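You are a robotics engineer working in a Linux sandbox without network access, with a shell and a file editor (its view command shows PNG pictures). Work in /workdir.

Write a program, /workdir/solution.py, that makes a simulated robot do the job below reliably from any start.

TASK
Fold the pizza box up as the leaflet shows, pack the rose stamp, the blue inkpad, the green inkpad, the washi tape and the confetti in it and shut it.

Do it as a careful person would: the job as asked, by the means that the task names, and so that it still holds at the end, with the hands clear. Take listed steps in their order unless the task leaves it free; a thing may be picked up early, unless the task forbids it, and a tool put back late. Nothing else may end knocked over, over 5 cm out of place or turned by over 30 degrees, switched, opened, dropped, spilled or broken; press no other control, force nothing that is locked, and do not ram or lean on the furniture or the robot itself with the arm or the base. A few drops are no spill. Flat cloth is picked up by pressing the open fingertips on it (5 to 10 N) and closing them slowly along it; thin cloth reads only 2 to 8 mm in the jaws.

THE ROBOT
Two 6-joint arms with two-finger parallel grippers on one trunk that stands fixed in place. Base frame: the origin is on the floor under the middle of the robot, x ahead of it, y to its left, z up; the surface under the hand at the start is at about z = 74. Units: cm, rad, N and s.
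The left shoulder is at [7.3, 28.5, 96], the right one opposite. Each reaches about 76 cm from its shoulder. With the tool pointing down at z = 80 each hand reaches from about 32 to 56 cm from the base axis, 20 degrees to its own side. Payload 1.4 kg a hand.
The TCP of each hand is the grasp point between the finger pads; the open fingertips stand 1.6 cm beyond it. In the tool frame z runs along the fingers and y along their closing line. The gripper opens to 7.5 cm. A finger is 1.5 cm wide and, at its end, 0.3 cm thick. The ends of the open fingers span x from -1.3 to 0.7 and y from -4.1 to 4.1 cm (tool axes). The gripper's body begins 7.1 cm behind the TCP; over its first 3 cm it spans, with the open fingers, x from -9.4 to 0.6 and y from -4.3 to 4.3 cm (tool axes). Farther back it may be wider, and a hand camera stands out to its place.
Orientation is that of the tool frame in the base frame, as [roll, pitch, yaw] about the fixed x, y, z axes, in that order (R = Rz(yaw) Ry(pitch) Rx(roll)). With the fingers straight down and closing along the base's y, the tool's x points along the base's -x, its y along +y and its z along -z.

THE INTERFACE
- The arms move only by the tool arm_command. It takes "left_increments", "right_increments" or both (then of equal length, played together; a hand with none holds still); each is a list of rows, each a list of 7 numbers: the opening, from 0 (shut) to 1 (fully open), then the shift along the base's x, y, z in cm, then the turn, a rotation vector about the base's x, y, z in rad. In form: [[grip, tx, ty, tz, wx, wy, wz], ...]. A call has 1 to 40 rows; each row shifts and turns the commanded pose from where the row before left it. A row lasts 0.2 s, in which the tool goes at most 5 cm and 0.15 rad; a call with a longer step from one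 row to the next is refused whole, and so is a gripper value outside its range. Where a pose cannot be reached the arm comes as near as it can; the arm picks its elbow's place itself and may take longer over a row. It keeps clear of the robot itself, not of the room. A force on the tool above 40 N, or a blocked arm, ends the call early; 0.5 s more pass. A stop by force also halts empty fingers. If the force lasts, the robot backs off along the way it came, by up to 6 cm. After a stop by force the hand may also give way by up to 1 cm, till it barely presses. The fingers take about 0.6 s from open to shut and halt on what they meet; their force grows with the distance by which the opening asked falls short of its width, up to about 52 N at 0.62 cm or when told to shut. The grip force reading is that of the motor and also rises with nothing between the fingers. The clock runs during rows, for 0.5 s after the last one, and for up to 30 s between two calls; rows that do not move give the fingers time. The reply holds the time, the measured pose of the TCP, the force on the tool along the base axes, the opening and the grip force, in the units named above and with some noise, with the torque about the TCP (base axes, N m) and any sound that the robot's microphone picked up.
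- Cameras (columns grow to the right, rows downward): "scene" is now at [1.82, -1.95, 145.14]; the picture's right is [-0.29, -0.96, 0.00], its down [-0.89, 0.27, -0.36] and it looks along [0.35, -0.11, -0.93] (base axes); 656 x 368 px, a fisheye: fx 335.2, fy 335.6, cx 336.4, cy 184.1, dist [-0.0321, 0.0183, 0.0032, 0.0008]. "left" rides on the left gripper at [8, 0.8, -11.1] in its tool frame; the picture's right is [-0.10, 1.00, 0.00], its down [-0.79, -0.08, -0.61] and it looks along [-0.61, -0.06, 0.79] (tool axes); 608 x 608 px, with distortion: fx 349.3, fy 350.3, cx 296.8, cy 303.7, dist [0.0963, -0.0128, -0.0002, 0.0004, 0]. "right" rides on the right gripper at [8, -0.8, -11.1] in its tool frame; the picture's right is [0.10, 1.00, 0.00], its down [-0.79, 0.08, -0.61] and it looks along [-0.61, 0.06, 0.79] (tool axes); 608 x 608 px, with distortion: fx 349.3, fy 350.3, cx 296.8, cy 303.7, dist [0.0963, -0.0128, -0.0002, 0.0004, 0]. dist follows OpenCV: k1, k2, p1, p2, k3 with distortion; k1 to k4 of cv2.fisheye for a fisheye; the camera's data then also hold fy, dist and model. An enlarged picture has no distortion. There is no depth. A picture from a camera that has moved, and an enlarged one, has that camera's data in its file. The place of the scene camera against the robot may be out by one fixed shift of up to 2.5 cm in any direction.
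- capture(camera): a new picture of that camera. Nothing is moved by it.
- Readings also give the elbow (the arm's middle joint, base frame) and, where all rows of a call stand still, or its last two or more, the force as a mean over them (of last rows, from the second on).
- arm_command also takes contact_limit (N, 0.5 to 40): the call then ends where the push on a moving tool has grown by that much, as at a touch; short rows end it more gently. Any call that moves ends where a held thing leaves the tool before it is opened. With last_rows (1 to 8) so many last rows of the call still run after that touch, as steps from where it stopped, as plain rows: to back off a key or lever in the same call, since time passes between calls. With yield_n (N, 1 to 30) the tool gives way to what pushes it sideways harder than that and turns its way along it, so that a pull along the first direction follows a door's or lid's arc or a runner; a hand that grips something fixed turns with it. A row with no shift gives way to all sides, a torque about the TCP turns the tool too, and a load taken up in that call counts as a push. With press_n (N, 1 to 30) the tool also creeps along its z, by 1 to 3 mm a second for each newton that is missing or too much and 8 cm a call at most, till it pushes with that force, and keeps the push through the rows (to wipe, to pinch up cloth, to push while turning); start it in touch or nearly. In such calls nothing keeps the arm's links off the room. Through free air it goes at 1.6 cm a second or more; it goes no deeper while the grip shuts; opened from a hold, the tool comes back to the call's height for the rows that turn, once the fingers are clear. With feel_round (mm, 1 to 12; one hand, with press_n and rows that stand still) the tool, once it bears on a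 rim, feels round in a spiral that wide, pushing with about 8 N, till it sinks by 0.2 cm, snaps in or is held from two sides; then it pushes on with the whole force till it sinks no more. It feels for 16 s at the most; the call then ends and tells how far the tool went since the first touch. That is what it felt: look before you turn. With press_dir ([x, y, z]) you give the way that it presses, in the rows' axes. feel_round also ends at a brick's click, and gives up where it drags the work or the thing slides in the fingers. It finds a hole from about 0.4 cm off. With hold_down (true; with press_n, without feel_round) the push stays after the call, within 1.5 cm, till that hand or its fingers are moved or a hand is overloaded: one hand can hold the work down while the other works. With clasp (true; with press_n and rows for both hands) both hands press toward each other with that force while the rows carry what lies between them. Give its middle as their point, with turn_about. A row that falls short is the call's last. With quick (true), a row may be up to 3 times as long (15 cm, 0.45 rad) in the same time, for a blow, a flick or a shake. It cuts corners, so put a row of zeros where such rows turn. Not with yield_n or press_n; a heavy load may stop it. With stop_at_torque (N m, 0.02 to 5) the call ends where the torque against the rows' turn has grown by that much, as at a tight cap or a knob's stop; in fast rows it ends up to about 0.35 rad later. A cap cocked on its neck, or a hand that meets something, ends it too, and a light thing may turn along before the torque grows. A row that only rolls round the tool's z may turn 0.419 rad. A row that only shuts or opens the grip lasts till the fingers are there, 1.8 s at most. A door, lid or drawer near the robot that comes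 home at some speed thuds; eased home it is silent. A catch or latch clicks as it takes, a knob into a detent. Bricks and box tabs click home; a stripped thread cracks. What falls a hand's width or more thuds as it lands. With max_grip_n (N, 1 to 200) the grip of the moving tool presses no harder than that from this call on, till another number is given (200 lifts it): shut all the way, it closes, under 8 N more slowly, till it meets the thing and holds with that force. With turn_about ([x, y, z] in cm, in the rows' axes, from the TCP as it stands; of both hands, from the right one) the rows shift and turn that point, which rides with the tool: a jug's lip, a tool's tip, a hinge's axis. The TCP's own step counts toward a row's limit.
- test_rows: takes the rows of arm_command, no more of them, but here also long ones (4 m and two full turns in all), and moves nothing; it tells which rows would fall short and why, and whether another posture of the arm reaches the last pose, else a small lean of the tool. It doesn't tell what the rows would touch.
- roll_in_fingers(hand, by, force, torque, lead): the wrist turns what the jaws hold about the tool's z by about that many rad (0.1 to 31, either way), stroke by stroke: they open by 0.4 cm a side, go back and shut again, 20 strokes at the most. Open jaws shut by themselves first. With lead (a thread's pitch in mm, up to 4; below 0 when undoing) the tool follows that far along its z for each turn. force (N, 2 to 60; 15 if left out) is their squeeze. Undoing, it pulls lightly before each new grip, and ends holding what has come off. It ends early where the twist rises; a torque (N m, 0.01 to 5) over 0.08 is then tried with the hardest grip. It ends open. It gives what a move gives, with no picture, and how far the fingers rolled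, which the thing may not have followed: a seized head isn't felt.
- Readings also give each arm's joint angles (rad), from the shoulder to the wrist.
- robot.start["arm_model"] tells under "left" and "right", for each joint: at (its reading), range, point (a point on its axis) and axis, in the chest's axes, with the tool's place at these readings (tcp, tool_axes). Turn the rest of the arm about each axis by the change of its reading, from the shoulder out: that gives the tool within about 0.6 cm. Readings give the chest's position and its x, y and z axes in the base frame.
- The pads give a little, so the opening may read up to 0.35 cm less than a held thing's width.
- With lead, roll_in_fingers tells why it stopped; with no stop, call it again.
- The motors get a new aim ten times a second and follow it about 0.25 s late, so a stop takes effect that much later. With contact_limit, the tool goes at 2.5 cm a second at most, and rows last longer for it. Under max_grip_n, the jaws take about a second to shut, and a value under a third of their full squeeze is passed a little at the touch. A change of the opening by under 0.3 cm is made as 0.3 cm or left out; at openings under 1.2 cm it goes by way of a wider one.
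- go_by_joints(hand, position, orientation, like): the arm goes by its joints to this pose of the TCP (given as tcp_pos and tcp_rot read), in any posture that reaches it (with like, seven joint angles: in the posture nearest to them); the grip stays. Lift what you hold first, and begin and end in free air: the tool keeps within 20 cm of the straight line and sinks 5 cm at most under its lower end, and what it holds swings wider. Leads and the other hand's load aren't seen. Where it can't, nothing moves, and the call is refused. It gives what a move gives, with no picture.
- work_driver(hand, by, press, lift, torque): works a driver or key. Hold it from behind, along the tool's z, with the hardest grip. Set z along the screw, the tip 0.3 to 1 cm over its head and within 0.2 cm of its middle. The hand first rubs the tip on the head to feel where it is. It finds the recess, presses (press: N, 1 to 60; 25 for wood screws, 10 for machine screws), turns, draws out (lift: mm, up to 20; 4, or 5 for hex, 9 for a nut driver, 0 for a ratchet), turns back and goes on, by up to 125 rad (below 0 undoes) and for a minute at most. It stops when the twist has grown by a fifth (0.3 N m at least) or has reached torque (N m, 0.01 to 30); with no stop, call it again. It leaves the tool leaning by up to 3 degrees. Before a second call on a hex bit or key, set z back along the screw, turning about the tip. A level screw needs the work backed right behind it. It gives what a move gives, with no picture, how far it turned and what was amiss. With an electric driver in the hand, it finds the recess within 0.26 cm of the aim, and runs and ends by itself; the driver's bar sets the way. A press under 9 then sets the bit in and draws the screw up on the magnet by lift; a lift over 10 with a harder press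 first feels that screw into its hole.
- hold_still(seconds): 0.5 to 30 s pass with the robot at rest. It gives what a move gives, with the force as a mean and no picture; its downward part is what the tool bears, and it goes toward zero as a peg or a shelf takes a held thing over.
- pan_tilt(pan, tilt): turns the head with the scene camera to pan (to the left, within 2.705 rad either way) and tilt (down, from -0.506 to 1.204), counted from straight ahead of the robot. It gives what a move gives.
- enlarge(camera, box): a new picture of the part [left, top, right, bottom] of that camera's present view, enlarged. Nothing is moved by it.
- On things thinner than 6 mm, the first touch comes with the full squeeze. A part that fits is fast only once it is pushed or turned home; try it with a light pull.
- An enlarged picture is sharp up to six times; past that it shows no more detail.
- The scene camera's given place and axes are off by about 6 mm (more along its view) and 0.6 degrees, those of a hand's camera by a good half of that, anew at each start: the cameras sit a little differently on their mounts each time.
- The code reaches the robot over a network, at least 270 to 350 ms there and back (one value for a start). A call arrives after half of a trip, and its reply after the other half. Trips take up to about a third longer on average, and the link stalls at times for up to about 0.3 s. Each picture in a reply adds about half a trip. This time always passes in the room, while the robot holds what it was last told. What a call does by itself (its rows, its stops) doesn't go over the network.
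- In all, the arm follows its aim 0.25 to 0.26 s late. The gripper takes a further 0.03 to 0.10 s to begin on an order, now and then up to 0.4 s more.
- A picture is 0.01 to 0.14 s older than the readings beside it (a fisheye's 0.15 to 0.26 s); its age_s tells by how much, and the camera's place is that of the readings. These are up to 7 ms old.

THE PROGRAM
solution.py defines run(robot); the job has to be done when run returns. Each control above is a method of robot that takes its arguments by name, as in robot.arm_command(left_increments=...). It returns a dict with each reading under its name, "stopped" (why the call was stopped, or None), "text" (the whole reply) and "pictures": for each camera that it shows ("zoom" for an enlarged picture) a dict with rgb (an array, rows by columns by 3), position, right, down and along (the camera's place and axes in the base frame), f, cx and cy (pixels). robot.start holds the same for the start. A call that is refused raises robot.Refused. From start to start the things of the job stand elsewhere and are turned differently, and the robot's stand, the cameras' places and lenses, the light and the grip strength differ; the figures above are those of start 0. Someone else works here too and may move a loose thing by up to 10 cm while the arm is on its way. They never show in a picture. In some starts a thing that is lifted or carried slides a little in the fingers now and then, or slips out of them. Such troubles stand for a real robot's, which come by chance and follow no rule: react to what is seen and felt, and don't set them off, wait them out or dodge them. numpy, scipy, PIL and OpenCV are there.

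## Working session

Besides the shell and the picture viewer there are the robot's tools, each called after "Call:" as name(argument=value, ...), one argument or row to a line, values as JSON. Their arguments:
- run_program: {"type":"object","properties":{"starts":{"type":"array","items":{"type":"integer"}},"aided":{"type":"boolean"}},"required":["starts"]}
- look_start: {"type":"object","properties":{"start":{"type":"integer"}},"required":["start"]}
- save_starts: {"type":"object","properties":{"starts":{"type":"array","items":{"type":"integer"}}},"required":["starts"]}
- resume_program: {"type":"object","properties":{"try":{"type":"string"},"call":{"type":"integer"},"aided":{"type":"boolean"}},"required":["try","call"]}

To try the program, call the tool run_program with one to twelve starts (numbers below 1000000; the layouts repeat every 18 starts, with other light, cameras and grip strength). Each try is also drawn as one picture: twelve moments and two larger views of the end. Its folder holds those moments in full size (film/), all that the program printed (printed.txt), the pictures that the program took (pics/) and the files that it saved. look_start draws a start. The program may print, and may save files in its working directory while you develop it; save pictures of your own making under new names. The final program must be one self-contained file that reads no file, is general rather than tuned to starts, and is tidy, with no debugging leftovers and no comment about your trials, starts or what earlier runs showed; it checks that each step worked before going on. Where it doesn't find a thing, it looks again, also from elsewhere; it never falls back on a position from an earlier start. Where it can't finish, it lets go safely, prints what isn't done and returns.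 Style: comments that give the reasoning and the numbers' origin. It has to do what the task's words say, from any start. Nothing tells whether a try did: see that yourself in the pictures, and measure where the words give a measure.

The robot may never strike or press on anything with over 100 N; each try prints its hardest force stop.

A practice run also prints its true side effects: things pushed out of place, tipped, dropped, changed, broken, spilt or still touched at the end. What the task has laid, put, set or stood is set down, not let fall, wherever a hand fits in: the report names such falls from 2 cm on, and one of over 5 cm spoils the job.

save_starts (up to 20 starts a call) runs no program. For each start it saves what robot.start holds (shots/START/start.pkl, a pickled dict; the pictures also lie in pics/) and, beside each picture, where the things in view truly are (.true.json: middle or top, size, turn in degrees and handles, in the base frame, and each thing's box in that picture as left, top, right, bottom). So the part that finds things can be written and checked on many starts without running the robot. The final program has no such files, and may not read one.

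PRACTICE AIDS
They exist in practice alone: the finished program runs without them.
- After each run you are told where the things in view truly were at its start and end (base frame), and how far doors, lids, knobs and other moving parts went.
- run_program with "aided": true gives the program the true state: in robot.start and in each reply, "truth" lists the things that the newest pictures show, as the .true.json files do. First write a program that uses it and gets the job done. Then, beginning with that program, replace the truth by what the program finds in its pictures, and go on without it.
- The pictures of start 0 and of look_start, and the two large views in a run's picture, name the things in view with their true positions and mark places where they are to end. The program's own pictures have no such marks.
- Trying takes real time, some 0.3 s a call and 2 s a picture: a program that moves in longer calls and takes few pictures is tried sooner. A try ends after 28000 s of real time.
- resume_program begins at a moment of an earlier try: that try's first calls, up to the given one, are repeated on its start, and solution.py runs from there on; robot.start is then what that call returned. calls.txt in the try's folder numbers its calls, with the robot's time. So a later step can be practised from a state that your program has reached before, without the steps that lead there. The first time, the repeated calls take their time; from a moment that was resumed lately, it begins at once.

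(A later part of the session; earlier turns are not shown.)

```bash
cd /workdir && cat src/h_crease.py && cat src/l_run.py && cat x12.py x13.py
```

```text
# ---------------------------------------------------------------- breaking creases

class Creaser(Eyes):
    """Slides the box about, and breaks the creases of panels that lie flat on the table.

    The card springs back: folded to an angle, it stays at about 0.6 of it less 7 degrees. So a
    panel that is to stand upright has to be folded nearly flat onto its neighbour first."""

    def approach(self, hand, name, strokes, styles, height=6.0, others=()):
        """Choose the style (side, lean, shift, and what else the strokes take) in which the hand works
        at a crease most easily, hover over the first stroke and look. Gives the section as now seen."""
        def section(style):
            return Section(self.belief.place, name, *style[:3])

        def poses(style):
            first, *rest = strokes(section(style), *style[3:])
            return [raised(first, height), first, *rest]

        style = self.choose(hand, styles, poses, others=others)
        self.note("style", name, style, LAST_EASE[0])
        self.hover(hand, lambda: poses(style)[0])
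        return (section(style), *style[3:])

    def hover(self, hand, pose_now, squeeze=40):
        """Go to a pose that depends on the box's place, and look; again if that showed it elsewhere."""
        for _ in range(3):
            self.travel(hand, pose_now(), squeeze)
            self.look(hand)
            if np.linalg.norm(pose_now().tip - self.pose(hand).tip) < 1.5:
                return
        raise Trouble(f"the {hand} hand doesn't get over its work")

    def land(self, hand, pose):
        """Come down gently on the card or table, learn its height from the touch, then press in full."""
        share = 4 / np.linalg.norm(pose.force)
        self.move(hand, raised(pose, 1.2), step=2)
        # In free air, a push that is asked for would take the hand aside as well as down.
        self.move(hand, raised(pose, 0.1), pose._replace(force=share * pose.force, moment=share * pose.moment),
                  step=0.45, hold=1)
        tip = self.pose(hand).tip
        self.note("touch", tip - pose.tip)
        if abs(tip[2] - pose.tip[2]) > 0.9:
            raise Trouble(f"the {hand} hand met no surface where it should have")
        self.belief.touch(hand, self.posture[hand].q, tip, pose.tip[2])
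        self.move(hand, pose, hold=1)

    def take_off(self, hand, pose, height=7.0):
        """Ease off a pressing pose before rising, so that nothing is dragged along."""
        self.move(hand, raised(pose, 0.6), raised(pose, height), step=3)

    def misfit(self, places, best):
        """How badly the box, as it is now folded, would lie at each of these places (x, y, yaw).

        By the arms' joint ranges, both hands take all their poses with its middle near the best
        point and the lid straight to the left. But its low parts, and the finger that has yet to get at the
        edge of each flat panel, must be clear of the other things; and it must not tip off the table."""
        belief = self.belief
        card = Shape((0, 0, 0), belief.angles).points()
        needs = [card[card[:, 2] < TABLE + 3, :2], [(0, -8.5 if belief.fixed.any() else -11)]]
        for name, (middle, inward, width) in SECTIONS.items():
            if belief.angle(name) < 18 and name != "back":
                finger = middle - np.array(inward) * (13.7 if name == "front" else width + 1.5)
                needs.append([finger + off * np.array(inward[::-1]) for off in (-2, 2)])

        def field_at(field, points):
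            c, s = np.cos(places[:, 2:]), np.sin(places[:, 2:])
            u, v = np.transpose(points)
            x, y = places[:, :1] + c * u - s * v, places[:, 1:2] + s * u + c * v
            return Table.lookup(field, np.stack([x, y], -1)).min(1)

        crowded = np.maximum(1.0 - field_at(self.table.free, np.vstack(needs)), 0)
        hanging = np.maximum(1.0 - field_at(self.table.inside, [(-8.1, -7), (-8.1, 25), (0, -20)]), 0)
        off = (places - (*best, -0.03)) / (1.2, 3.0, 0.06)
        return dots(off, off) + (6 * crowded) ** 2 + (3 * hanging) ** 2

    def carry(self, name, goal):
        """Take a raised side wall between the jaws and draw the box to another place (x, y, yaw)."""
        def strokes(cut, depth, tilt):
            return [self.astride(cut.at(place), 90 + tilt, tilt, CARD, depth, shut=True)
                    for place in np.linspace(self.belief.place, goal, 4)]

        tilts = (0,) if self.belief.fixed.any() else (-20, -12, -8) if self.belief.angle(name) < 48 else (-12, -20, 0)
        cut, depth, tilt, _ = self.take_edge(name, strokes, self.styles(*zip(tilts, tilts)))
        poses = strokes(cut, depth, tilt)
        self.belief.loosen(3, 10)
        self.move("left", *[raised(pose, 0.3) for pose in poses], poses[-1], step=1.5, hold=1)
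        self.belief.put_box(goal)
        self.belief.expect(name, max(self.belief.angle(name), 40), 8)
        self.release(cut.at(goal), tilt, depth)

    def settle(self, *best):
        """Move the box to the best place for the work, unless it lies nearly as well already
        or has no wall yet to be taken by."""
        belief = self.belief
        places = corners(np.arange(35, 44, 0.5), np.arange(7, 33, 0.75), np.arange(-0.2, 0.15, 0.04))
        for _ in range(2):
            misfit = self.misfit(np.vstack([belief.place, places]), best or (40, 15))
            goal = places[misfit[1:].argmin()]
            walls = [name for name in self.sides_by_reach(min(belief.place[0], goal[0])) if belief.angle(name) >= 18]
            if not walls or misfit[0] < misfit.min() + 4 or (np.abs(goal - belief.place) < (0.7, 0.7, 0.05)).all():
                return
            self.note("settle", belief.place, misfit[0], goal, misfit.min())
            self.carry(walls[0], goal)
            self.inspect()

    @staticmethod
    def sides_by_reach(x):
        """The two side walls of a box this far ahead, the handier one first."""
        return ("sideL", "sideR") if x > 38 else ("sideR", "sideL")

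    @staticmethod
    def styles(*extras):
        """Ways to hold the hand at a crease, the plainest first; extras are tried at each of them."""
        return [(side, lean, 0.0, *extra) for extra in extras or [()]
                for lean in (0, 12, -12, 24, -24) for side in (1, -1)]

    def lift(self, name):
        """Raise a flat panel's edge a little. One finger pins the card at the crease, the other
        closes on the panel's cut edge, and the hand tilts about the pinning finger."""
        def pinning(cut, tilt, gap, x):
            # That finger has to hold against the squeeze by friction, so it presses hard and a little inward.
            # But with over 11 N across the hand the wrist would yield so far that the arm counts as blocked.
            press = min(18, (10 if name.endswith("R") else 13) / (sin(tilt) + 0.2 * cos(tilt)))
            return cut.jaws(tilt, gap, inner=(x, CARD), on_inner=(0.2 * press, -press))

        def strokes(cut, tilt):
            return [cut.jaws(-1.7, WIDE, inner=(1.0, CARD), on_inner=(0, -12), on_outer=(0, -6)),
                    pinning(cut, tilt, 4.5, 0)]

        styles = sorted(self.styles((40,), (33,), (27,)), key=lambda style: abs(style[1]) > 20)
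        cut, tilt = self.approach("left", name, strokes, styles)
        self.land("left", strokes(cut, tilt)[0])
        gap = self.grip("left", 0, 14, hold=6)
        self.note("lift", gap, cut.fingers(self.pose("left"), gap), tilt, cut.lean)
        self.belief.expect(name, max(self.belief.angle(name), 0.4 * tilt), 7)
        self.belief.loosen(0.5, 2)
        if gap < 3:
            raise Trouble("the finger slid over the card's edge")
        x = cut.fingers(self.pose("left"), gap)[0][0]
        # The jaws go on closing as the pinning finger slips to the crease and the edge creeps up the pad.
        way = [pinning(cut, t, g, x) for t, g in np.linspace((0, gap), (tilt, gap - 0.4), 6)]
        way += [way[-1], cut.jaws(tilt, gap - 0.4, inner=(x, CARD), on_inner=(0, -3))]
        self.move("left", *[pose._replace(gap=min(gap, cut.width) - 0.9) for pose in way], hold=1)
        held = self.posture["left"].gap
        self.note("lifted", held, cut.fingers(self.pose("left"), held), self.reply["left_contact_force"])
        self.move("left", *[cut.jaws(t, g, inner=(x, z)) for t, g, z in (
            (tilt, held + 0.4, 0.45), (tilt, gap, 1.15), (tilt, WIDE, 2), (tilt / 2, WIDE, 7))], squeeze=40)

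    @staticmethod
    def astride(cut, angle, tilt, gap, depth, back=0.0, shut=False):
        """The outer finger reaches this far past the edge of a panel at an angle, and stands back from it."""
        x, z = along_panels((cut.width, angle)) - depth * ray(90 + tilt) - back * face(90 + tilt)
        return cut.jaws(tilt, gap, outer=(x, max(z, 0.25)), shut=shut)

    def take_edge(self, name, strokes_after, styles, others=()):
        """Take a panel whose edge is off the table between the jaws. They lean outward, so that
        the outer finger gets under the edge and the panel stands up as they shut."""
        def depth(cut, tilt):
            return np.clip((cut.width * sin(self.belief.angle(name)) - 0.3) / cos(tilt), 1.2, 2.0)

        def strokes(cut, tilt, *more):
            return [self.astride(cut, self.belief.angle(name), tilt, 6, depth(cut, tilt), 1),
                    *strokes_after(cut, depth(cut, tilt), *more)]

        cut, tilt, *more = self.approach("left", name, strokes, styles, 5, others)
        angle, deep = self.belief.angle(name), depth(cut, tilt)
        between = min(angle - tilt, 80)  # the angle between the panel and the pads

        def gap(between):
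            return deep * cos(between) / sin(between) + 0.2

        sinking = [self.astride(cut, angle, tilt, 6, d, 1) for d in (-0.5, *(deep - np.linspace(1.2, 0, 4)))]
        self.move("left", *sinking, self.astride(cut, angle, tilt, min(gap(between) + 1, 6), deep, 0.4), step=1.5)
        closing = [self.astride(cut, b + tilt, tilt, gap(b), deep) for b in np.linspace(between, 62, 4) if between < 62]
        self.move("left", *closing, self.astride(cut, 78 + tilt, tilt, 0.5, deep, shut=True),
                  self.astride(cut, 90 + tilt, tilt, CARD, deep, shut=True), step=1, hold=3)
        self.belief.loosen(0.7, 3)
        self.note("pinch", self.posture["left"].gap, tilt, more, cut.lean)
        if not 0.07 < self.posture["left"].gap < 0.5:
            raise Trouble("the jaws missed the card")
        return (cut, deep, tilt, *more)

    def release(self, cut, tilt, depth):
        """Open the jaws round a panel that they hold, and draw them off it. The outer finger gives
        it room to spring back, or it would shove the box away."""
        spring = max(cut.width * (cos(self.belief.angle(cut.name)) - cos(90 + tilt)), 0)
        for reach, hold in ((depth, 2), (depth - 5, 0)):
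            pose = self.astride(cut, 90 + tilt, tilt, 3.4 + spring, reach, 1.9)
            self.move("left", pose._replace(tip=pose.tip - spring * cut.plane[0]), hold=hold, beyond=0.6)
        self.belief.loosen(1, 4)

    def bend(self, name):
        """Take a raised panel by its edge and fold it some 35 degrees past upright."""
        def holding(cut, depth, *tilts):
            return [self.astride(cut, 90 + tilt, tilt, CARD, depth, shut=True) for tilt in tilts]

        styles = self.styles((-20, 38), (-12, 38), (-20, 32), (-12, 32), (-8, 27))
        cut, depth, start, tilt = self.take_edge(name, holding, styles)
        self.move("left", *holding(cut, depth, *np.linspace(start, tilt, 7)[1:]))
        self.note("bent")
        self.belief.expect(name, 0.6 * (90 + tilt) - 12, 8)
        # Let go of while bent, the card would shove the box away.
        self.move("left", *holding(cut, depth, *np.linspace(tilt, start, 5)[1:]))
        self.release(cut, start, depth)

    def nip(self, name, angle, force, spare):
        """Fold a standing panel nearly flat. The inner finger pins the card just beyond where the
        panel's edge will come down, and the outer one closes in and presses the panel over."""
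        def reach(cut):
            return float(np.clip(WIDE - 0.6 - cut.width * cos(self.belief.angle(name)), 3.0, cut.width + spare))

        def pressing(cut, pin, angle, push):
            outer = along_panels((0.57 * pin, angle), off=-CARD / 2)
            push = push * face(angle)
            return cut.span((pin, 0.3), outer, on_inner=(-push[0], -14 - push[1]), on_outer=push)

        def opened(cut, pin, tilt):
            return cut.jaws(tilt, WIDE - (tilt - 8) / 10 * pin / 5, inner=(pin, 0.2), on_inner=(0, -14))

        def strokes(cut):
            return [opened(cut, reach(cut), 8), pressing(cut, reach(cut), 120, 0)]

        cut, = self.approach("left", name, strokes, self.styles(), height=7)
        pin = reach(cut)
        angle = min(angle, 165 - 10 * (cut.width - pin))  # else the edge would meet the inner finger
        self.land("left", opened(cut, pin, 8))
        way = [opened(cut, pin, tilt) for tilt in (8, 14, 21, 27)]
        way += [pressing(cut, pin, 120, 0), pressing(cut, pin, 138, 1)]
        self.move("left", *way[1:], pressing(cut, pin, angle - 8, force / 2), hold=1)
        self.move("left", pressing(cut, pin, angle, force), hold=2)
        self.note("nip", pin, angle, force, cut.lean)
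        self.belief.expect(name, 0.6 * angle - 10, 7)
        self.move("left", pressing(cut, pin, 150, 0), *way[::-1])
        self.take_off("left", way[0])
        self.belief.loosen(0.5, 2)

    def crease(self, name, least, over=150):
        """Work on a panel till it stands by itself at the least angle, folding it over to another.

        The hand leans outward at times, so near panels need room before the robot, and far ones reach."""
        nips = 0
        for _ in range(24):
            angle = self.belief.angle(name)
            self.note("angle", name, angle)
            if angle >= least - 0.8 * nips:
                return
            try:
                self.settle(38 if name.endswith("R") else 40, 15)
                if angle < 18:
                    self.lift(name)
                elif angle < 48:
                    self.bend(name)
                else:
                    self.nip(name, over + 3 * min(nips, 3), 5 + min(nips, 4), 0.1 + 0.15 * min(nips, 3))
                    nips += 1
            except Trouble as trouble:
                self.belief.expect(name, self.belief.angle(name), 20)
                self.recover(trouble)
            self.inspect()
        raise GiveUp(f"the crease of the {name} doesn't hold")

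    def let_go(self):
        """Open the jaws a little and draw the hands up from whatever they are at."""
        for hand in sorted(HANDS, key=lambda hand: -self.pose(hand).tip[2]):
            here = self.pose(hand)._replace(gap=min(WIDE, self.posture[hand].gap + 2))
            if np.linalg.norm(self.things() - here.tip, axis=1).min() < 6:
                way = (TABLE + 9 - here.tip[2]) * UP if here.tip[2] < TABLE + 6 else -4 * here.R[:, 2]
                rising = [Pose(here.tip + share * way, here.R, min(WIDE, here.gap + 2 * share))
                          for share in (0.25, 0.5, 0.75, 1)]
                for poses in ([here], rising, rising[-1:]):
                    try:
                        self.move(hand, *poses, step=2, hold=2, squeeze=40, beyond=math.pi)
                    except Trouble as trouble:
                        print(f"while letting go: {trouble}")

    def recover(self, trouble):
        print(f"trying again: {trouble}")
        self.belief.loosen(1, 4)
        self.let_go()

    def attempt(self, work, *what):
        """Try a piece of work, and look at what has come of it."""
        try:
            work(*what)
        except Trouble as trouble:
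            self.recover(trouble)
        self.inspect()




# ---------------------------------------------------------------- the job

class Job(Packer):
    """The steps in the leaflet's order. Each does what is still missing, so it can be begun anew."""

    def find_blank(self):
        self.survey(swing=180)
        self.get_bearings()
        self.survey()

    def fold_sides(self):
        """The side walls need stand at 78 degrees only; the front wall's lock draws them upright."""
        for name in self.sides_by_reach(self.belief.place[0]):
            self.crease(name, 78)

    def fold_ears(self):
        for name in ("earBL", "earBR", "earFL", "earFR"):
            self.fold_ear(name)

    def shut(self):
        """Shut the lid; where that fails, see first that the goods still lie as they should."""
        for _ in range(5):
            try:
                self.shut_lid()
            except Trouble as trouble:
                self.recover(trouble)
            if self.is_shut():
                return
            if self.belief.angle("back") < 75:
                self.pack()
                self.settle(*self.NEAR_GOODS)
        raise GiveUp("the lid doesn't stay shut")

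    def see_through(self, step):
        """Do a step; after a trouble that it can't mend by itself, look at everything anew and begin it again."""
        self.shy = 0.0
        for tries in range(4):
            try:
                if tries:
                    self.survey()
                return step()
            except (Trouble, self.robot.Refused) as trouble:
                self.recover(trouble)
        raise GiveUp("the trouble keeps coming back")

    def retire(self):
        self.let_go()
        try:
            self.park(*HANDS)
        except Trouble as trouble:
            print(f"while taking the hands away: {trouble}")


def run(robot):
    job = Job(robot)
    steps = {"finding the box": job.find_blank, "the side walls": job.fold_sides, "the ears": job.fold_ears,
             "the front wall": job.fold_front, "the wings, flap and back wall": job.fold_back,
             "packing": job.pack, "shutting the lid": job.shut}
    for count, step in enumerate(steps.values()):
        try:
            job.see_through(step)
        except GiveUp as reason:
            job.retire()
            print(f"{reason}; not done: {', '.join(list(steps)[count:])}")
            return
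    print("the box is folded, packed and shut")
class Chosen(Exception): pass
@guarded
def run(robot):
    robot.start={**pickle.load(open('/workdir/runs/098_start109/start.pkl','rb')),**robot.start}
    j=devjob(robot,Job); b=j.belief
    for n,a in dict(sideL=79,sideR=78,earBL=88,earBR=88).items(): b.expect(n,a,5)
    j.survey(); j.get_bearings(); j.survey()
    keep=b.memory(); note=j.note; texts=[]; clutter=j.clutter
    j.note=lambda *w: texts.append(w)
    def hover(*a,**k): raise Chosen
    j.hover=hover
    def trial(name,f):
        texts.clear()
        try: f()
        except Chosen: pass
        m=[w[2] for w in texts if w[0]=='meet?']
        bad=[t for t in m if 'other arm' in t]
        print(name,_f(b.place),'tests',len(m),'meet',len(bad),_f([w[1:] for w in texts if w[0] in('pin','style')]),bad[0][:130] if bad else '', '||',m[-1][:130] if m and 'every row' not in m[-1] and 'other arm' not in m[-1] else '')
    for x,y in ((38,9),(41,9),(38,13),(41,13),(38,17),(41,17),(40,22)):
        b.recall(keep); d=np.array([x,y,0])-[*b.place[:2],0]; j.clutter=clutter+d*(0,1,0); b.x[:3]=x,y,-.03
        trial('earFL',lambda: j.turn_ear('earFL',168)); trial('earFR',lambda: j.turn_ear('earFR',168))
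        b.expect('earFL',88,1); b.expect('earFR',88,1)
        trial('lift_front',j.lift_front); b.expect('front',30,1); trial('roll_front',lambda: j.roll_front(4))
        b.fix(j.LOCKED); b.fixed[:]=False; b.expect('flap',22,1); b.expect('wingL',88,1); b.expect('wingR',88,1)
        pin=j.pin; j.hover=lambda hand,*a,**k: hover() if hand=='left' else None; j.land=lambda *a: None
        trial('raise_back',j.raise_back); j.hover=hover; del j.land
    b.recall(keep); j.clutter=clutter; del j.hover; del j.note
    FOCUS.update({'earFL','earFR'}); j.inspect(); j.fold_ears(); j.note('END')
@guarded
def run(robot):
    robot.start={**pickle.load(open('/workdir/runs/098_start109/start.pkl','rb')),**robot.start}
    j=devjob(robot,Job); b=j.belief
    for n,a in dict(sideL=79,sideR=78,earBL=88,earBR=88).items(): b.expect(n,a,5)
    j.survey(); j.note=lambda *w: None
    clutter=j.clutter; y0=b.place[1]
    def left(lean=0,h=6):
        su=sv=-1; side=-1
        def pose(angle,gap=0.):
            run=turn(b.place[2]*UP)@(-su*sin(angle),sv*cos(angle),0)
            return Pose(in_box(b.place,su*8.13,sv*6.78,3.7)+(4.3+.3*side)*run,axes(-cos(lean)*UP+sin(lean)*run,side*run),gap)
        return [raised(pose(0,6),h),pose(0,6)]+[pose(a) for a in np.linspace(0,168,6)]+[raised(pose(90,3.5),7)]
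    def right(spot,heading,lean,roll):
        away=turn((b.place[2]+math.radians(heading))*UP)[:,0]
        R=axes(-cos(lean)*UP-sin(lean)*away,turn(math.radians(roll)*UP)@away)
        return Pose(in_box(b.place,*spot,CARD+.4*sin(lean)),R,0.,-12*UP)
    def margin(p,L):
        lo,hi=-4,8
        for _ in range(4):
            m=(lo+hi)/2; j.shy=m-1.5
            if j.would_meet('right',p,L): hi=m
            else: lo=m
        j.shy=0; return lo
    for x,y in ((40,11),(40,17)):
        b.x[:3]=x,y,-.03; j.clutter=clutter+(0,y-y0,0)
        L=left(); card=b.shape().points(); av=np.vstack([card[card[:,2]>TABLE+2]]+[hand_points(*p[:3]) for p in L])
        for spot in ((6,-16.5),(2,-16.5)):
            for heading in (-73,-90,-107):
                for lean in (33,41,49):
                    for roll in (90,-90,-45,45):
                        p=right(spot,heading,lean,roll); e=j.ease('right',[p,raised(p,7)],av)
                        if e>.08: print(x,y,spot,heading,lean,roll,'ease %.2f'%e,'margin',margin(p,L))
        p=right((6,-16.5),-73,33,-90)
        print('left variants',[(l,h,margin(p,left(l,h)),round(j.ease('left',left(l,h)),2)) for l,h in ((0,4),(8,6),(14,6))])
```

```bash
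cd /workdir && cat src/f_eyes.py && cat src/j_lid.py
```

```text
# ---------------------------------------------------------------- looking

class Eyes(Arms):
    """Takes pictures and keeps the belief in step with them."""

    HEAD_POSES = ((0.15, 1.1), (0.4, 1.05), (-0.15, 1.15))  # pan and tilt; the first shows the whole work

    def __init__(self, robot):
        super().__init__(robot)
        self.fingers_seen = dict.fromkeys(HANDS, 0)
        self.table = None
        self.head = None  # the head's camera, as a view of the whole table

    def things(self):
        return np.vstack([self.belief.shape().points(), self.clutter])

    def travel(self, hand, pose, squeeze=None):
        self.play({hand: self.route(hand, pose, self.things())}, squeeze=squeeze)

    def park(self, *hands):
        self.play({hand: self.route(hand, self.parking(hand), self.things()) for hand in hands}, squeeze=40)

    def picture(self, camera):
        view = View(self.robot.capture(camera=camera)["pictures"][camera])
        if camera in HANDS and self.fingers_seen[camera] < 3 and self.posture[camera].gap > 7:
            self.fingers_seen[camera] += self.belief.see_fingers(view, camera, self.posture[camera])
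        return view

    def close_up(self, points):
        """An enlarged picture of these points from the head's camera."""
        pixels = self.head.project(points)
        low, high = np.maximum(pixels.min(0) - 15, 0), np.minimum(pixels.max(0) + 15, self.head.size - 1)
        if (high - low).min() < 20:
            raise Trouble("that lies outside the head camera's view")
        return View(self.robot.enlarge(camera="scene", box=[int(x) for x in (*low, *high)])["pictures"]["zoom"])

    def overview(self):
        """The whole table from the head."""
        self.head = self.picture("scene")
        self.belief.camera(self.head, "scene", self.posture)
        return self.head

    def see_from_head(self, share=0.55):
        return self.belief.see(self.close_up(self.belief.shape().points()), "scene", self.posture, share)

    def find_box(self, swing, share):
        """Search the whole table for the box, turned by up to so many degrees from what is believed."""
        belief = self.belief
        yaws = (belief.place[2] + np.radians(np.arange(-swing, swing + 1, 5)) + math.pi) % (2 * math.pi) - math.pi
        belief.put_box(search_box(self.overview(), belief.angles, yaws))
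        return self.see_from_head(share)

    def in_any_of(self, states, fit):
        """Fit the box with its creases as believed, or else near the angles of each of these states.
        The best fit is kept; False if there is none."""
        belief = self.belief
        before, fits = belief.memory(), []
        for state in states or [{}]:
            for name, angle in state.items():
                belief.expect(name, angle, 9)
            if fit():
                fits.append((belief.score, belief.memory()))
            belief.recall(before)
        if fits:
            belief.recall(max(fits, key=lambda found: found[0])[1])
        return bool(fits)

    def map_table(self):
        self.table = Table(self.overview(), self.belief.shape())
        self.clutter = self.table.points

    def survey(self, *states, swing=50):
        """With the arms out of the way, find the box and map what else is on the table."""
        self.park(*HANDS)
        for pan, tilt in self.HEAD_POSES:
            self.read(self.robot.pan_tilt(pan=pan, tilt=tilt))
            self.read(self.robot.hold_still(seconds=0.5))
            if self.in_any_of(states, lambda: self.find_box(swing, 0.65 if states else 0.55)):
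                return self.map_table()
            self.belief.relax(np.maximum(2 * self.belief.doubt, 3), folded=-90)
            swing = 180
        raise GiveUp("the box can't be found")

    def inspect(self, *states):
        """Take the arms away and look at the whole box, whose creases creep and whose place may have changed."""
        self.park(*HANDS)
        self.belief.relax(5)
        if not self.in_any_of(states, lambda: self.see_from_head(0.7)):
            self.survey(*states)

    def see(self, hand, share=0.55):
        """Fit the box to a picture from a hand at rest; if it isn't where it was, search near there."""
        view = self.picture(hand)
        p, R = view.p, view.R
        for doubt in (2, 6):
            self.belief.relax(doubt)
            if self.belief.see(view, hand, self.posture, share):
                return True
            view.p, view.R = p, R
            self.belief.loosen(2, 6)
        return False

    def look(self, hand, share=0.55):
        self.trim(hand)
        if not self.see(hand, share):
            raise Trouble(f"the {hand} hand doesn't see the box where it should be")

    def look_round(self, hand, roll):
        """Hold a hand over the box with its camera turned so many degrees from the arm's side."""
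        middle = np.array([*self.belief.place[:2], TABLE])
        outward = unit((middle - self.chains[hand].points[0]) * (1, 1, 0))
        camera = turn(math.radians(roll) * UP) @ -outward

        def pose(back, lean):
            return Pose(middle - back * outward + 3 * camera + 12 * UP,
                        axes(sin(lean) * outward - cos(lean) * UP, camera), OPEN)

        options = [(back, lean) for back in (0, 5, 10, 15) for lean in (0, 20, 35)]
        self.travel(hand, pose(*self.choose(hand, options, lambda o: [pose(*o)], self.belief.shape().points(), 0.2)))

    def get_bearings(self):
        """Each hand looks at the blank from a few sides, which shows most of its arm's errors."""
        for hand, rolls in (("left", (0, 70, -70)), ("right", (0, 50, -50))):
            seen = 0
            for roll in rolls:
                self.look_round(hand, roll)
                self.trim(hand)
                seen += self.see(hand)
            self.park(hand)
            if seen < 2:
                raise Trouble(f"the {hand} hand doesn't see the blank")


# ---------------------------------------------------------------- the lid

def on_lid(wall, lid, far, off=0.0):
    """In the back's section: a point this far along the lid, with the back wall and the lid at these angles."""
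    return along_panels((5.14, wall), (far, lid), off=off)


def on_flap(wall, lid, flap, far, off=0.0):
    return along_panels((5.14, wall), (13.2, lid), (far, flap), off=off)


class Closer(Folder):
    """Raises the back wall and shuts the lid."""

    NEAR_GOODS = (38.5, 6)  # the right hand reaches all over the box's bottom only up to y = 12

    # Back wall, lid and the hand's tilt, up and half way down again. The flap is folded upright at
    # first; then the hand lags behind it, which keeps it clear of the other one.
    LID_WAY = ((2, 0, 5), (12, 3, 8), (28, 5, 14), (45, 6, 20), (65, 6, 25), (85, 6, 28), (65, 6, 20), (45, 6, 10))

    def at_back(self, lean=15):
        """The back's section for the left hand, whose camera is on the robot's side and which leans that way."""
        return Section(self.belief.place, "back", -1, lean)

    def raise_back(self):
        """Carry the lid up by its flap till the back wall stands; let go, it sinks back half way.

        The lid is kept taut, or its own crease would fold instead; and the tray would rather tip
        up than let the crease break, so the right hand pins its bottom."""
        def carry(lean, wall, lid, tilt, far=2.8, gap=0.0):
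            point = on_flap(wall, lid, 90 + tilt - wall - lid, far) + gap / 2 * face(90 + tilt)
            pull = 0 if gap else 1.5
            return self.at_back(lean).jaws(tilt, gap, inner=point, on_inner=pull * ray(wall + lid))

        def strokes(cut, _):
            return [carry(cut.lean, *stage) for stage in self.LID_WAY[:6]]

        pinned = self.pin("right", [(0, 0), (0, 2), (-2, 0)], (-90, -110), 15, [carry(30, *self.LID_WAY[5])])
        styles = [(-1, lean, 0.0, tilt) for tilt in (-25, -15) for lean in (20, 30, 10, 38)]
        cut, depth, _ = self.take_edge("flap", strokes, styles, [pinned])
        self.note("raise", LAST_EASE[0])
        for name, angle in (("back", 35), ("lid", 8), ("flap", 48)):
            self.belief.expect(name, angle, 15)
        self.move("left", *[carry(cut.lean, *stage, cut.width - depth) for stage in self.LID_WAY[:6]], step=2, hold=1)
        self.note("lid up", np.array(self.reply["left_contact_force"]))
        self.move("left", *[carry(cut.lean, *stage, cut.width - depth) for stage in self.LID_WAY[6:]], step=2)
        self.move("left", carry(cut.lean, *self.LID_WAY[-1], 3, 4.5), hold=2)
        self.move("left", carry(cut.lean, *self.LID_WAY[-1], 8, 4.5))
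        self.belief.loosen(0.5, 2)
        self.park("left")
        self.take_off("right", pinned)

    def fold_back(self):
        """Raise the back wall. The flap and the wings are creased first, while the table still backs
        the lid; the flap before the wings, for the hand that lifts it would flatten them.

        The wings enter between the side walls by themselves once they stand at 85 degrees. The
        flap is raised only so far that the jaws can take it."""
        for tries in range(6):
            if self.belief.angle("back") > 20:
                return
            self.crease("flap", 15 if tries else 18)
            for name in ("wingL", "wingR"):
                self.crease(name, 83 if tries else 87, 163)
            self.settle(*self.NEAR_GOODS)
            if self.belief.angle("flap") > 14:
                self.attempt(self.raise_back)
        raise GiveUp("the back wall doesn't come up")

    def hold_front(self):
        """The right hand, lying low, sets one finger on the front wall and the other against it.

        A push on the upright lid would tip the box about its front edge. Only an inward push
        on that wall's top resists it, and the downward one keeps the box from sliding off.
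        Gives the poses by which the hand leaves again."""
        def pose(cut, finger, push=(0, 0)):
            return cut.jaws(-62, 1.7, inner=np.array(finger), on_inner=push)

        top = np.array([0.45, 5.33])
        styles = [(1, lean) for lean in (0, 12, -12, 24)]
        cut, = self.approach("right", "front", lambda cut: [pose(cut, top)], styles, 3)
        self.move("right", pose(cut, top + (-0.5, 0.9)), pose(cut, top + (0.1, 0.6)), step=1)
        self.move("right", pose(cut, top, (0, -5)), step=0.4, hold=2)
        finger = cut.fingers(self.pose("right"), 1.7)[0]
        self.note("held", finger, self.reply["right_contact_force"])
        if np.abs(finger - top).max() > 0.9:
            raise Trouble("the finger missed the front wall's top")
        self.move("right", pose(cut, finger, (4, -12)), step=0.4, hold=2)
        self.note("held", cut.fingers(self.pose("right"), 1.7)[0], self.reply["right_contact_force"])
        return [pose(cut, finger + off) for off in ((0, 0), (-1, 0.8), (-5, 2))]

    def behind_lid(self, wall, lid, stand_off=0.3):
        """The upper finger is at the lid's outside. Under a low lid there is room only for the shut,
        nearly level jaws; as it rises they open. They push at its far end, which takes least force,
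        till it leans over the box."""
        tilt, lean, gap, far = (np.interp(wall + lid, (20, 35, 50, 70, 110, 125), values) for values in (
            (-84, -76, -66, -59, -52, -50), (42, 33, 24, 17, 15, 15), (0, 0, 2, WIDE, WIDE, WIDE),
            (12, 11.8, 11.5, 11.2, 10.3, 6.0)))
        return self.at_back(lean).jaws(tilt, gap, inner=on_lid(wall, lid, far, -stand_off))

    def behind_wall(self, wall, stand_off=0.3):
        """The shut fingers are at the back wall's outside, just under the lid."""
        return self.at_back().jaws(-58, 0, inner=along_panels((4.2, wall), off=-stand_off))

    def on_top(self, lid, force=1.5, behind=0.0, backing=0.0):
        """The upper finger presses on the lid, and the lower one backs the back wall with some force. That
        one comes down at some distance behind the wall, or it would land on the hinge."""
        return self.at_back().span(
            on_lid(90, lid, 6.4 - 1.2 * behind, -0.3), (-0.04 - behind, 3.9),
            on_inner=force * face(90 + min(lid, 90)), on_outer=(backing, 0))

    def swing_lid(self):
        """While the right hand holds the box, the left one pushes the lid up from behind, and over
        till it bears down on the box and so holds that by itself."""
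        way_out = self.hold_front()
        holding = self.pose("right").tip
        wall, lid = self.belief.angle("back"), self.belief.angle("lid")
        if lid < 22 or wall < 40:
            ready = self.behind_lid(wall, lid, 1.5)
            way = [self.behind_lid(max(w, wall), max(a, lid))
                   for w, a in ((35, 0), (47, 3), (64, 6), (80, 10), (90, 20), (90, 35))]
        else:  # pushed on, a lid that has been folded before would put its wings down on the ears
            ready = self.behind_wall(wall, 1.5)
            way = [self.behind_wall(max(w, wall)) for w in (60, 75, 88)]
            way += [self.at_back().jaws(-60, gap, outer=(-0.7, 5.3)) for gap in (0, WIDE)]
        way += [self.on_top(50, 1, 1.1), self.on_top(57, 1, 0.8), self.on_top(61)]
        self.travel("left", ready._replace(tip=ready.tip - 5 * ready.R[:, 2]))
        self.move("left", ready, step=2)
        for count, pose in enumerate(way):
            self.move("left", pose, step=1.7)
            self.note("swing", self.at_back().fingers(self.pose("left"), self.gap["left"]), self.reply["left_contact_force"])
            if np.linalg.norm(self.pose("right").tip - holding) > 0.8:
                self.move("left", *way[count::-1], ready, step=1.7)
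                self.move("right", *way_out, step=2)
                raise Trouble("the box gives way under the hand that holds it")
        self.move("right", *way_out, step=2)

    def at_front(self, x, z, push=0.0):
        """The right hand's shut fingers, at this point of the front's section."""
        return Section(self.belief.place, "front").jaws(-48, 0, inner=np.array([x, z]), on_inner=(push, 0))

    AJAR, TUCKED = {"lid": 60, "flap": 48}, {"lid": 85, "flap": 92}

    def hold_ajar(self, lag, *states):
        """Bring the lid to 60 degrees, as the right hand sees it; beyond 69 the flap's edge no longer
        passes over the front wall. Gives the degrees by which the lid trails the soft left arm.

        The lower finger is brought up against the wall, lest the box slide once it has been seen."""
        belief = self.belief
        for _ in range(4):
            self.play({"left": self.track("left", [self.on_top(60 + lag, backing=2)], 1),
                       "right": self.track("right", [self.at_front(-5.5, 13.5)], 3)}, hold=2)
            self.trim("right")
            belief.expect("back", 89, 2)
            belief.loosen(0.3, 1)
            if not self.in_any_of(states, lambda: self.see("right", 0.38)):  # the edges inside lie in the dark
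                raise Trouble("the right hand doesn't see the lid")
            short = 60 - belief.angle("lid")
            self.note("watch", lag, [self.belief.angle(n) for n in ("back", "lid", "flap")], self.belief.place, Section(belief.place, "back").fingers(self.pose("left"), self.gap["left"]))
            if short < -15:  # it stays down by itself, so the flap is in
                break
            lag = np.clip(lag + short, -8, 25)
            if abs(short) < 3:
                break
        return lag

    def bend_flap(self, lag, more):
        """Bend the flap in with the right hand while the left one backs the box. To clear the front
        wall takes 95 degrees; it is bent only some 10 farther, or it would lose its spring."""
        wall, lid, flap = (self.belief.angle(name) for name in ("back", "lid", "flap"))

        def guide(lid, flap, push, stand_off=0.35):
            x, z = on_flap(wall, lid, flap, 3.2, -stand_off)
            return self.at_front(14.12 - x, z, push)

        self.move("right", guide(lid, flap - 8, 0, 3), guide(lid, flap, 0, 1.2), guide(lid, 62, 0.4), step=1.5)
        self.play({"left": self.track("left", [self.on_top(59 + lag, backing=2.2)], 0.3),
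                   "right": self.track("right", [guide(lid + 2, 85, 1.4), guide(64, 103, 2, 0.35 - more)], 0.7)},
                  hold=1)
        self.note("guide", Section(self.belief.place, "front").fingers(self.pose("right"), 0)[0])

    def lower_lid(self, lag, more):
        """Lower the lid while the right hand keeps the flap's edge behind the front wall."""
        for lid, x, z, push in ((64, 1.7, 7.5, 2.2), (69, 1.6, 6.9, 2.2), (76, 1.4, 6.4, 2.2), (82, 0.65, 6.2, 1)):
            self.play({"left": self.track("left", [self.on_top(lid + lag, backing=push)], 0.5),
                       "right": self.track("right", [self.at_front(x + more, z, push)], 0.5)}, hold=1)
            self.note("tuck", lid, Section(self.belief.place, "front").fingers(self.pose("right"), 0)[0], self.at_back().fingers(self.pose("left"), self.gap["left"]))
        self.move("right", self.at_front(-2, 6.5), self.at_front(-7, 9), step=2)

    def flap_sticks_out(self):
        """Whether card hides from the head the table just ahead of the front wall, as a flap that missed would."""
        points = np.array([in_box(self.belief.place, u, -8.2) for u in np.arange(-2, 6, 0.5)])
        view = self.close_up(self.belief.shape().points())
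        self.belief.camera(view, "scene", self.posture)
        x, y = np.clip(view.project(points), 0, view.size - 1).astype(int).T
        self.note("red", np.median(redness(view.rgb[y, x].astype(float))))
        return np.median(redness(view.rgb[y, x].astype(float))) > 0.3

    def press_lid(self):
        """Press the lid down till it is level with the walls. False if it stays 1.4 cm or more
        higher under the finger, as it does with the flap's edge caught on the front wall."""
        for force in (0.5, 2, 3.5, 5, 7):
            self.move("left", self.on_top(88, force), step=0.5, hold=2)
            high = self.at_back().fingers(self.pose("left"), self.gap["left"])[0][1] - 5.3
            self.note("pressed", force, high)
            if high < 0.25 or (force > 1 and high > 1.4):
                break
        return high < 1.4

    def shut_lid(self):
        """The flap must not be creased to a right angle, for only its spring against the inner wall
        keeps the lid down. It would land on the front wall, so it is tucked in on the way."""
        lid = self.belief.angle("back") + self.belief.angle("lid") - 90
        self.belief.loosen(0.7, 2)
        if lid < 66:
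            self.swing_lid()
            states = [self.AJAR]
        else:
            self.hover("left", lambda: raised(self.on_top(lid, 0, 1), 6))
            self.move("left", self.on_top(lid, 0, 1), self.on_top(lid), step=1)
            self.travel("right", self.at_front(-7, 9))
            states = [self.AJAR, self.TUCKED]
        lag = 0.0
        for more in (0.1, 0.35, 0.6, 0.6):  # cm by which the finger pushes the flap farther each time
            lag, states = self.hold_ajar(lag, *states), [self.AJAR, self.TUCKED]
            if self.belief.angle("lid") < 75:
                self.bend_flap(lag, more)
                self.lower_lid(lag, more)
                if self.flap_sticks_out():
                    continue
            if self.press_lid():
                break
        down, plane = self.on_top(90, 0), self.at_back().plane
        self.move("left", *[down._replace(tip=down.tip + way @ plane)
                            for way in np.array([(-0.7, 2), (-0.7, 6), (-6, 12)])], step=2)

    # Back wall, lid and flap: shut, and as they spring back from one stage or another of the shutting.
    LID_STATES = ((88, 92, 92), (87, 75, 92), (50, 47, 55), (50, 25, 43), (45, 3, 43), (28, 0, 43))

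    def is_shut(self):
        """Look at the box, whose lid may have come to rest in any way. Shut, the back wall's and the
        lid's angles add up to 180 degrees; 6 less leave the lid's front edge 1.4 cm high."""
        self.inspect(*[dict(zip(("back", "lid", "flap"), state)) for state in self.LID_STATES])
        self.note("lid is", self.belief.angles[4:7])
        return self.belief.angle("back") + self.belief.angle("lid") > 174 and not self.flap_sticks_out()
```

```bash
cd /workdir && cat src/k_goods.py && sed -n 1,75p src/a_base.py
```

```text
# ---------------------------------------------------------------- the goods

# Sizes as pictures show them: width, height, how far down its colour reaches, and the hole of a ring.
# Its colour is a direction from white (degrees, give or take) and a range of distances in the plane
# of log(red / green) and log(blue / green), with the table's colour taken as grey.
Good = namedtuple("Good", "name square width height coloured hole hue give strength")
GOODS = (
    Good("rose stamp", True, 4.0, 2.0, 2.0, 0.0, -59, 19, (0.1, 0.4)),
    Good("blue inkpad", True, 3.2, 1.9, 1.0, 0.0, 122, 26, (0.12, 2.0)),
    Good("green inkpad", True, 3.2, 1.9, 1.0, 0.0, -150, 22, (0.15, 2.0)),
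    Good("washi tape", False, 4.2, 1.8, 1.8, 2.7, 17, 15, (0.18, 0.72)),
    Good("confetti", False, 3.6, 2.0, 0.8, 0.0, -83, 16, (0.3, 1.2)),
)
WHITE = 0.08  # log(red / green) of white, for the table is a little bluish

# Where one of the goods stands: the middle of its underside, and its turn (rad).
Sighting = namedtuple("Sighting", "foot yaw score")


def footprint(good, yaw=0.0, width=None):
    """Points round one of the goods, from its middle."""
    angles = np.arange(24) * math.pi / 12
    ring = np.c_[np.cos(angles), np.sin(angles), np.zeros(24)]
    if good.square:
        ring /= np.abs(ring).max(1, keepdims=True)
    return ring @ turn(yaw * UP).T * (width or good.width) / 2


def good_points(good, sighting):
    """Points on the top and round the waist of one of the goods."""
    ring = sighting.foot + footprint(good, sighting.yaw)
    top = np.vstack([ring, (ring[::3] + sighting.foot) / 2, sighting.foot]) + good.height * UP
    return np.vstack([top, ring + good.height / 2 * UP])


def likeness(good, tone):
    """From 0 to 1, how much these colours, as shares of the table's, are that of one of the goods."""
    red, green, blue = np.moveaxis(np.log(tone + 0.02), -1, 0)
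    tint = (red - green - WHITE + 1j * (blue - green)) * np.exp(-1j * math.radians(good.hue))
    low, high = good.strength
    margins = ((good.give - np.abs(np.angle(tint, deg=True))) / 6,
               (np.abs(tint) - low) / 0.05, (high - np.abs(tint)) / 0.08)
    return np.clip(0.5 + np.minimum.reduce(margins), 0, 1)


def find_good(good, view, table, shape, middle, reach, cell):
    """Look for one of the goods within some reach of a point on the level on which it may stand.

    The picture is laid flat on the level of its top. The best place is where its outline, with the
    sides that this camera sees, holds most of its colour and has least of it round about."""
    steps = np.arange(-reach - 4, reach + 4.01, cell)
    top = np.asarray(middle) + good.height * UP
    grid = top + corners(steps, steps, (0,))
    pixels = view.project(grid).reshape(len(steps), -1, 2)
    open_to_view = (shape.hits(view.p, grid).min(1) > -0.3) & (table.lookup(table.inside, grid) > 1)
    shown = view.shows(pixels) & open_to_view.reshape(len(steps), -1)
    flat = cv2.remap(cv2.GaussianBlur(view.rgb, (0, 0), 0.8), pixels.astype(np.float32), None, cv2.INTER_LINEAR)
    like = (likeness(good, flat / table.colour(view)) * shown).astype(np.float32)
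    half = int(4 / cell)

    def stencil(points):
        rays = points - view.p
        level = (view.p + rays * (top[2] - view.p[2]) / rays[:, 2:] - top)[:, 1::-1] / cell + half
        hull = cv2.convexHull(np.round(8 * level + 3.5).astype(np.int32))
        return cv2.resize(cv2.fillConvexPoly(np.zeros((16 * half + 8,) * 2, np.float32), hull, 1), (2 * half + 1,) * 2,
                          interpolation=cv2.INTER_AREA)

    def prism(yaw, width):
        ring = top + footprint(good, yaw, width)
        return stencil(np.vstack([ring, ring - good.coloured * UP]))

    def mean_in(mask):
        """What is hidden counts for nothing, but a glimpse can't stand for the whole."""
        seen = cv2.filter2D(shown.astype(np.float32), -1, mask, borderType=cv2.BORDER_CONSTANT)
        return cv2.filter2D(like, -1, mask, borderType=cv2.BORDER_CONSTANT) / np.maximum(seen, 0.7 * mask.sum())

    best = Sighting(None, 0.0, -np.inf)
    for yaw in np.radians(np.arange(0, 90, 30 * cell)) if good.square else [0.0]:
        body = prism(yaw, good.width) - (stencil(top + footprint(good, 0, good.hole)) if good.hole else 0)
        score = (mean_in(body) - mean_in(prism(yaw, good.width + 1.4) - body))[half:-half, half:-half]
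        row, column = np.unravel_index(score.argmax(), score.shape)
        if score.max() > best.score:
            best = Sighting(middle + np.array([steps[half + row], steps[half + column], 0]), yaw, float(score.max()))
    return best


class Packer(Closer):
    """Sets the goods down in the box, side by side."""

    # For each of the goods: its place (u, v), and whether the jaws close along u there. So laid out
    # they are 1 cm or more apart and from the wings and flap, and each has room for the fingers.
    BERTHS = dict(zip(GOODS, ((-0.3, 3.0, True), (-4.9, 2.5, False), (-4.9, -2.3, False),
                              (0.6, -2.4, True), (4.8, 1.2, False))))
    CARRY = 6.8  # the walls are 5.2 cm high
    FOUND = 0.3  # the goods score 0.5 to 0.95, the pink shirt and all else under 0.25

    def __init__(self, robot):
        super().__init__(robot)
        self.stock = {}

    def in_frame(self, points):
        """The u and v of these points."""
        return ((points - in_box(self.belief.place, 0, 0)) @ turn(self.belief.place[2] * UP))[..., :2]

    def is_inside(self, points, margin=0.0):
        """Whether all these points lie over the box's bottom, so far from its side walls and front."""
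        u, v = self.in_frame(np.atleast_2d(points)).T
        return (np.abs(u) < 8.05 - margin).all() and (v > margin - 6.4).all() and (v < 7).all()

    def on_floor(self, point):
        """The point under another on the box's bottom, on the tray or on the table."""
        on_tray = self.table.lookup(self.table.free, [point])[0] < -1
        return np.array([*point[:2], TABLE + (CARD if self.is_inside(point) else TRAY_FLOOR if on_tray else 0)])

    def sight(self, good, view, near, reach):
        """Find one of the goods roughly, then to a millimetre; None if it isn't there."""
        shape = self.belief.shape()
        rough = find_good(good, view, self.table, shape, self.on_floor(near), reach, CELL)
        found = find_good(good, view, self.table, shape, self.on_floor(rough.foot), 1.2, 0.1)
        return found if found.score > self.FOUND else None

    def take_stock(self):
        """Look from the head for all the goods, and then more closely."""
        self.inspect()
        view, middle = self.overview(), np.array([45.0, 0, TABLE])
        rough = {good: find_good(good, view, self.table, self.belief.shape(), middle, 42, CELL) for good in GOODS}
        rough = {good: found.foot for good, found in rough.items() if found.score > self.FOUND - 0.1}
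        view = self.close_up(np.vstack([foot + corners((-8, 8), (-8, 8), (0,)) for foot in [middle, *rough.values()]]))
        self.belief.camera(view, "scene", self.posture)
        self.stock = {good: found for good, foot in rough.items() if (found := self.sight(good, view, foot, 1))}
        self.note("stock", *[(good.name[:5], found.foot[:2], found.score) for good, found in self.stock.items()])

    def seek(self, good):
        """The box may hide a thing from the head, so the hands look round it and into it."""
        for hand, roll in (("right", 0), ("left", 0), ("right", 70), ("left", -70), ("right", -70), ("left", 70)):
            self.look_round(hand, roll)
            view = self.picture(hand)
            self.belief.camera(view, hand, self.posture)
            found = self.sight(good, view, in_box(self.belief.place, 0, 0), 30)
            self.park(hand)
            if found:
                self.stock[good] = found
                return
        raise Trouble(f"the {good.name} is not to be seen")

    def is_packed(self, good, margin):
        found = self.stock.get(good)
        return found is not None and self.is_inside(found.foot + footprint(good, found.yaw), margin)

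    @staticmethod
    def beside(foot, heading, lean, gap, height=0.4):
        """The fingers' ends are on both sides of a thing, so far over its foot. The camera's side
        points to a heading (rad), and the hand leans that way."""
        camera = turn(heading * UP)[:, 0]
        tip = foot + (height + 0.6 * abs(sin(lean))) * UP - 0.6 * sin(lean) * camera
        return Pose(tip, axes(-cos(lean) * UP - sin(lean) * camera, camera), gap)

    def plan(self, good):
        """The hand and its lean, its heading at the pick, and its place (u, v) and heading in the box."""
        place, found = self.belief.place, self.stock[good]
        others = np.vstack([NOTHING] + [good_points(*entry) for entry in self.stock.items() if entry[0] != good])
        card = self.belief.shape().points()
        near = np.vstack([others, card[card[:, 2] > TABLE + 1.5]])
        self.clutter = self.table.points[self.table.points[:, 2] > TABLE + 3]

        def ease(hand, foot, heading, lean, slack):
            pose = self.beside(foot, heading, lean, good.width + slack)
            return min(self.ease(hand, [pose, raised(pose, self.CARRY)]), clearance(*pose[:3], near) / 5)

        @lru_cache(maxsize=None)
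        def pick(hand, lean):
            headings = found.yaw + np.radians(np.arange(0, 360, 90 if good.square else 30))
            return max((ease(hand, found.foot, heading, lean, 2), heading) for heading in headings)

        def free(spot):
            ring = in_box(place, *spot) + footprint(good, place[2], good.width + 1)
            polygon = ring[:, :2].astype(np.float32)
            return self.is_inside(ring, 0.5) and all(
                cv2.pointPolygonTest(polygon, tuple(p), False) < 0 for p in others[:, :2])

        *berth, along_u = self.BERTHS[good]
        spots = sorted(berth + corners(*[np.arange(-15, 16) * 0.7] * 2, (0,))[:, :2],
                       key=lambda s: np.linalg.norm(s - berth))
        ways = ((90, -90), (0, 180))[::1 if along_u else -1]
        hands = ("right", "left") if self.belief.angle("lid") < 22 else ("right",)  # the left can't cross a raised lid
        options = [(hand, lean, spot, math.radians(heading)) for headings in ways
                   for spot in list(filter(free, spots))[:20] or [berth]
                   for lean in (0, -12, 12, -24, 24, -32, 32) for hand in hands for heading in headings]
        hand, lean, spot, heading = first_good(options, lambda o: min(
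            pick(*o[:2])[0] / 2, ease(o[0], in_box(place, *o[2], CARD), place[2] + o[3], o[1], 0.8)), 0.04)
        self.clutter = np.vstack([self.clutter, others])
        self.note("plan", good.name, hand, lean, spot, math.degrees(heading), pick(hand, lean), LAST_EASE[0])
        return hand, lean, pick(hand, lean)[1], spot, heading

    def pick_up(self, good, hand, lean, heading):
        """Look at one of the goods from just above, feel for the level on which it stands, and lift it."""
        def pose(found, gap, height):
            spin = (found.yaw - heading + math.pi / 4) % (math.pi / 2) - math.pi / 4 if good.square else 0
            return self.beside(found.foot, heading + spin, lean, gap, height)

        def sight():
            view.p, view.R = camera
            self.belief.camera(view, hand, postures)
            found = self.sight(good, view, self.stock[good].foot, 4)
            if found is None or np.linalg.norm(found.foot - self.stock[good].foot) > 3:
                raise Trouble(f"the {good.name} is no longer where it was")
            self.note("sight", found.foot - self.stock[good].foot, math.degrees(found.yaw), found.score)
            return found

        wide = good.width + 2
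        self.travel(hand, pose(self.stock[good], WIDE, 6), squeeze=40)
        self.trim(hand)
        view = self.picture(hand)
        camera, postures = (view.p, view.R), dict(self.posture)
        found = sight()
        self.move(hand, pose(found, wide, 3.4), step=2)
        self.land(hand, pose(found, wide, 0)._replace(force=-4 * UP))
        self.move(hand, pose(found, wide, 0.5))
        found = sight()  # the same picture tells more now that its height is known
        self.move(hand, pose(found, wide, 0.4), hold=1)
        gap = self.grip(hand, 0, 15, hold=6)
        self.note("grip", gap)
        if gap < 1.5:
            raise Trouble(f"the jaws missed the {good.name}")
        self.carrying = True
        self.move(hand, pose(found, 0, 1.4), pose(found, 0, 0.4 + self.CARRY), step=2)

    def put_down(self, good, hand, lean, spot, heading):
        """Carry the thing over the walls, lower it till the bottom bears it and only then let go."""
        def pose(gap, height):
            place = self.belief.place
            return self.beside(in_box(place, *spot, CARD), place[2] + heading, lean, gap, height)

        self.hover(hand, lambda: pose(0, 0.4 + self.CARRY), squeeze=15)
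        width = self.posture[hand].gap
        if width < 1.5:
            raise Trouble(f"the {good.name} has slipped out")
        self.move(hand, pose(0, 1.6), step=1.5)
        self.move(hand, pose(0, 0.4)._replace(force=-2 * UP), step=0.4, hold=1)
        off = self.pose(hand).tip - pose(0, 0.4).tip
        self.note("down", off, width)
        if off[2] > 1.2:
            raise Trouble(f"the {good.name} has come down on something")
        self.carrying = False
        self.move(hand, pose(0, 0.3 + off[2]))
        self.move(hand, pose(width + 0.9, 0.3 + off[2]), hold=4)
        self.move(hand, pose(width + 0.9, 0.4 + self.CARRY), step=2)
        self.belief.loosen(0.3, 1)

    def pack(self):
        """Pack the goods in their order, looking each time at where they all are."""
        self.map_table()
        tries = dict.fromkeys(GOODS, 0)
        while True:
            self.take_stock()
            # One that lies in the way of a wing or the flap is moved, but that isn't worth many tries.
            good = next((good for good in GOODS if not self.is_packed(good, 0.5 if tries[good] < 3 else -0.5)), None)
            if good is None:
                self.clutter = self.table.points
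                return
            tries[good] += 1
            if tries[good] > 8:
                raise GiveUp(f"the {good.name} can't be packed")
            try:
                self.settle(*self.NEAR_GOODS)
                if good not in self.stock:
                    self.seek(good)
                hand, lean, heading, *berth = self.plan(good)
                self.pick_up(good, hand, lean, heading)
                self.put_down(good, hand, lean, *berth)
            except Trouble as trouble:
                self.carrying = False
                self.recover(trouble)
"""Folds the pizza box from its flat blank, packs the five goods in it and shuts it.

The walls go up in the leaflet's order: sides, ears, the front wall rolled over till its tabs
click, the back wall. Then the goods go in, in the order named, and the lid comes down with its
wings and flap inside.

The arms are soft and their readings some degrees off, and the card springs back. So a model of
the blank is fitted to a picture from the hand before each piece of work, and to one from the head
after it. What is seen then decides what is done next, so that a fold that did not hold, or a
thing that slipped or was moved, is simply taken up again.

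Lengths are in cm and forces in N. Joints, yaws and headings are in rad; the angles of creases and
the tilts and leans of a hand are in degrees.
"""

import math
import re
from collections import namedtuple
from functools import lru_cache

import cv2
import numpy as np
from scipy import ndimage
from scipy.spatial import ConvexHull, cKDTree
from scipy.spatial.transform import Rotation

UP = np.array([0.0, 0.0, 1.0])
HANDS = ("left", "right")
TABLE = 74.0  # as stated; each touch on it corrects the arm's readings against this height
TRAY_FLOOR, TRAY_RIM, GOODS_TOP = 0.4, 1.2, 2.4  # heights over the table
OPEN = 7.5  # the jaws' full opening
TIP = 1.6  # from the TCP to the fingers' ends


class Trouble(Exception):
    """A step did not go as planned; the caller backs off, looks and tries again."""


class GiveUp(Exception):
    """A step has used up its tries."""


# ---------------------------------------------------------------- geometry

def unit(v):
    v = np.asarray(v, float)
    return v / np.maximum(np.linalg.norm(v, axis=-1, keepdims=True), 1e-12)


def cross(a, b):
    return np.array([a[1] * b[2] - a[2] * b[1], a[2] * b[0] - a[0] * b[2], a[0] * b[1] - a[1] * b[0]])


def dots(a, b):
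    return (a * b).sum(-1)


def sin(degrees):
    return math.sin(math.radians(degrees))


def cos(degrees):
    return math.cos(math.radians(degrees))


def distance(a, b):
    """The least distance between two sets of points."""
    return np.linalg.norm(np.atleast_2d(a)[:, None] - b, axis=2).min()


def turn(vector):
    """Rotation matrix of a rotation vector."""
    return cv2.Rodrigues(np.asarray(vector, float))[0]
```

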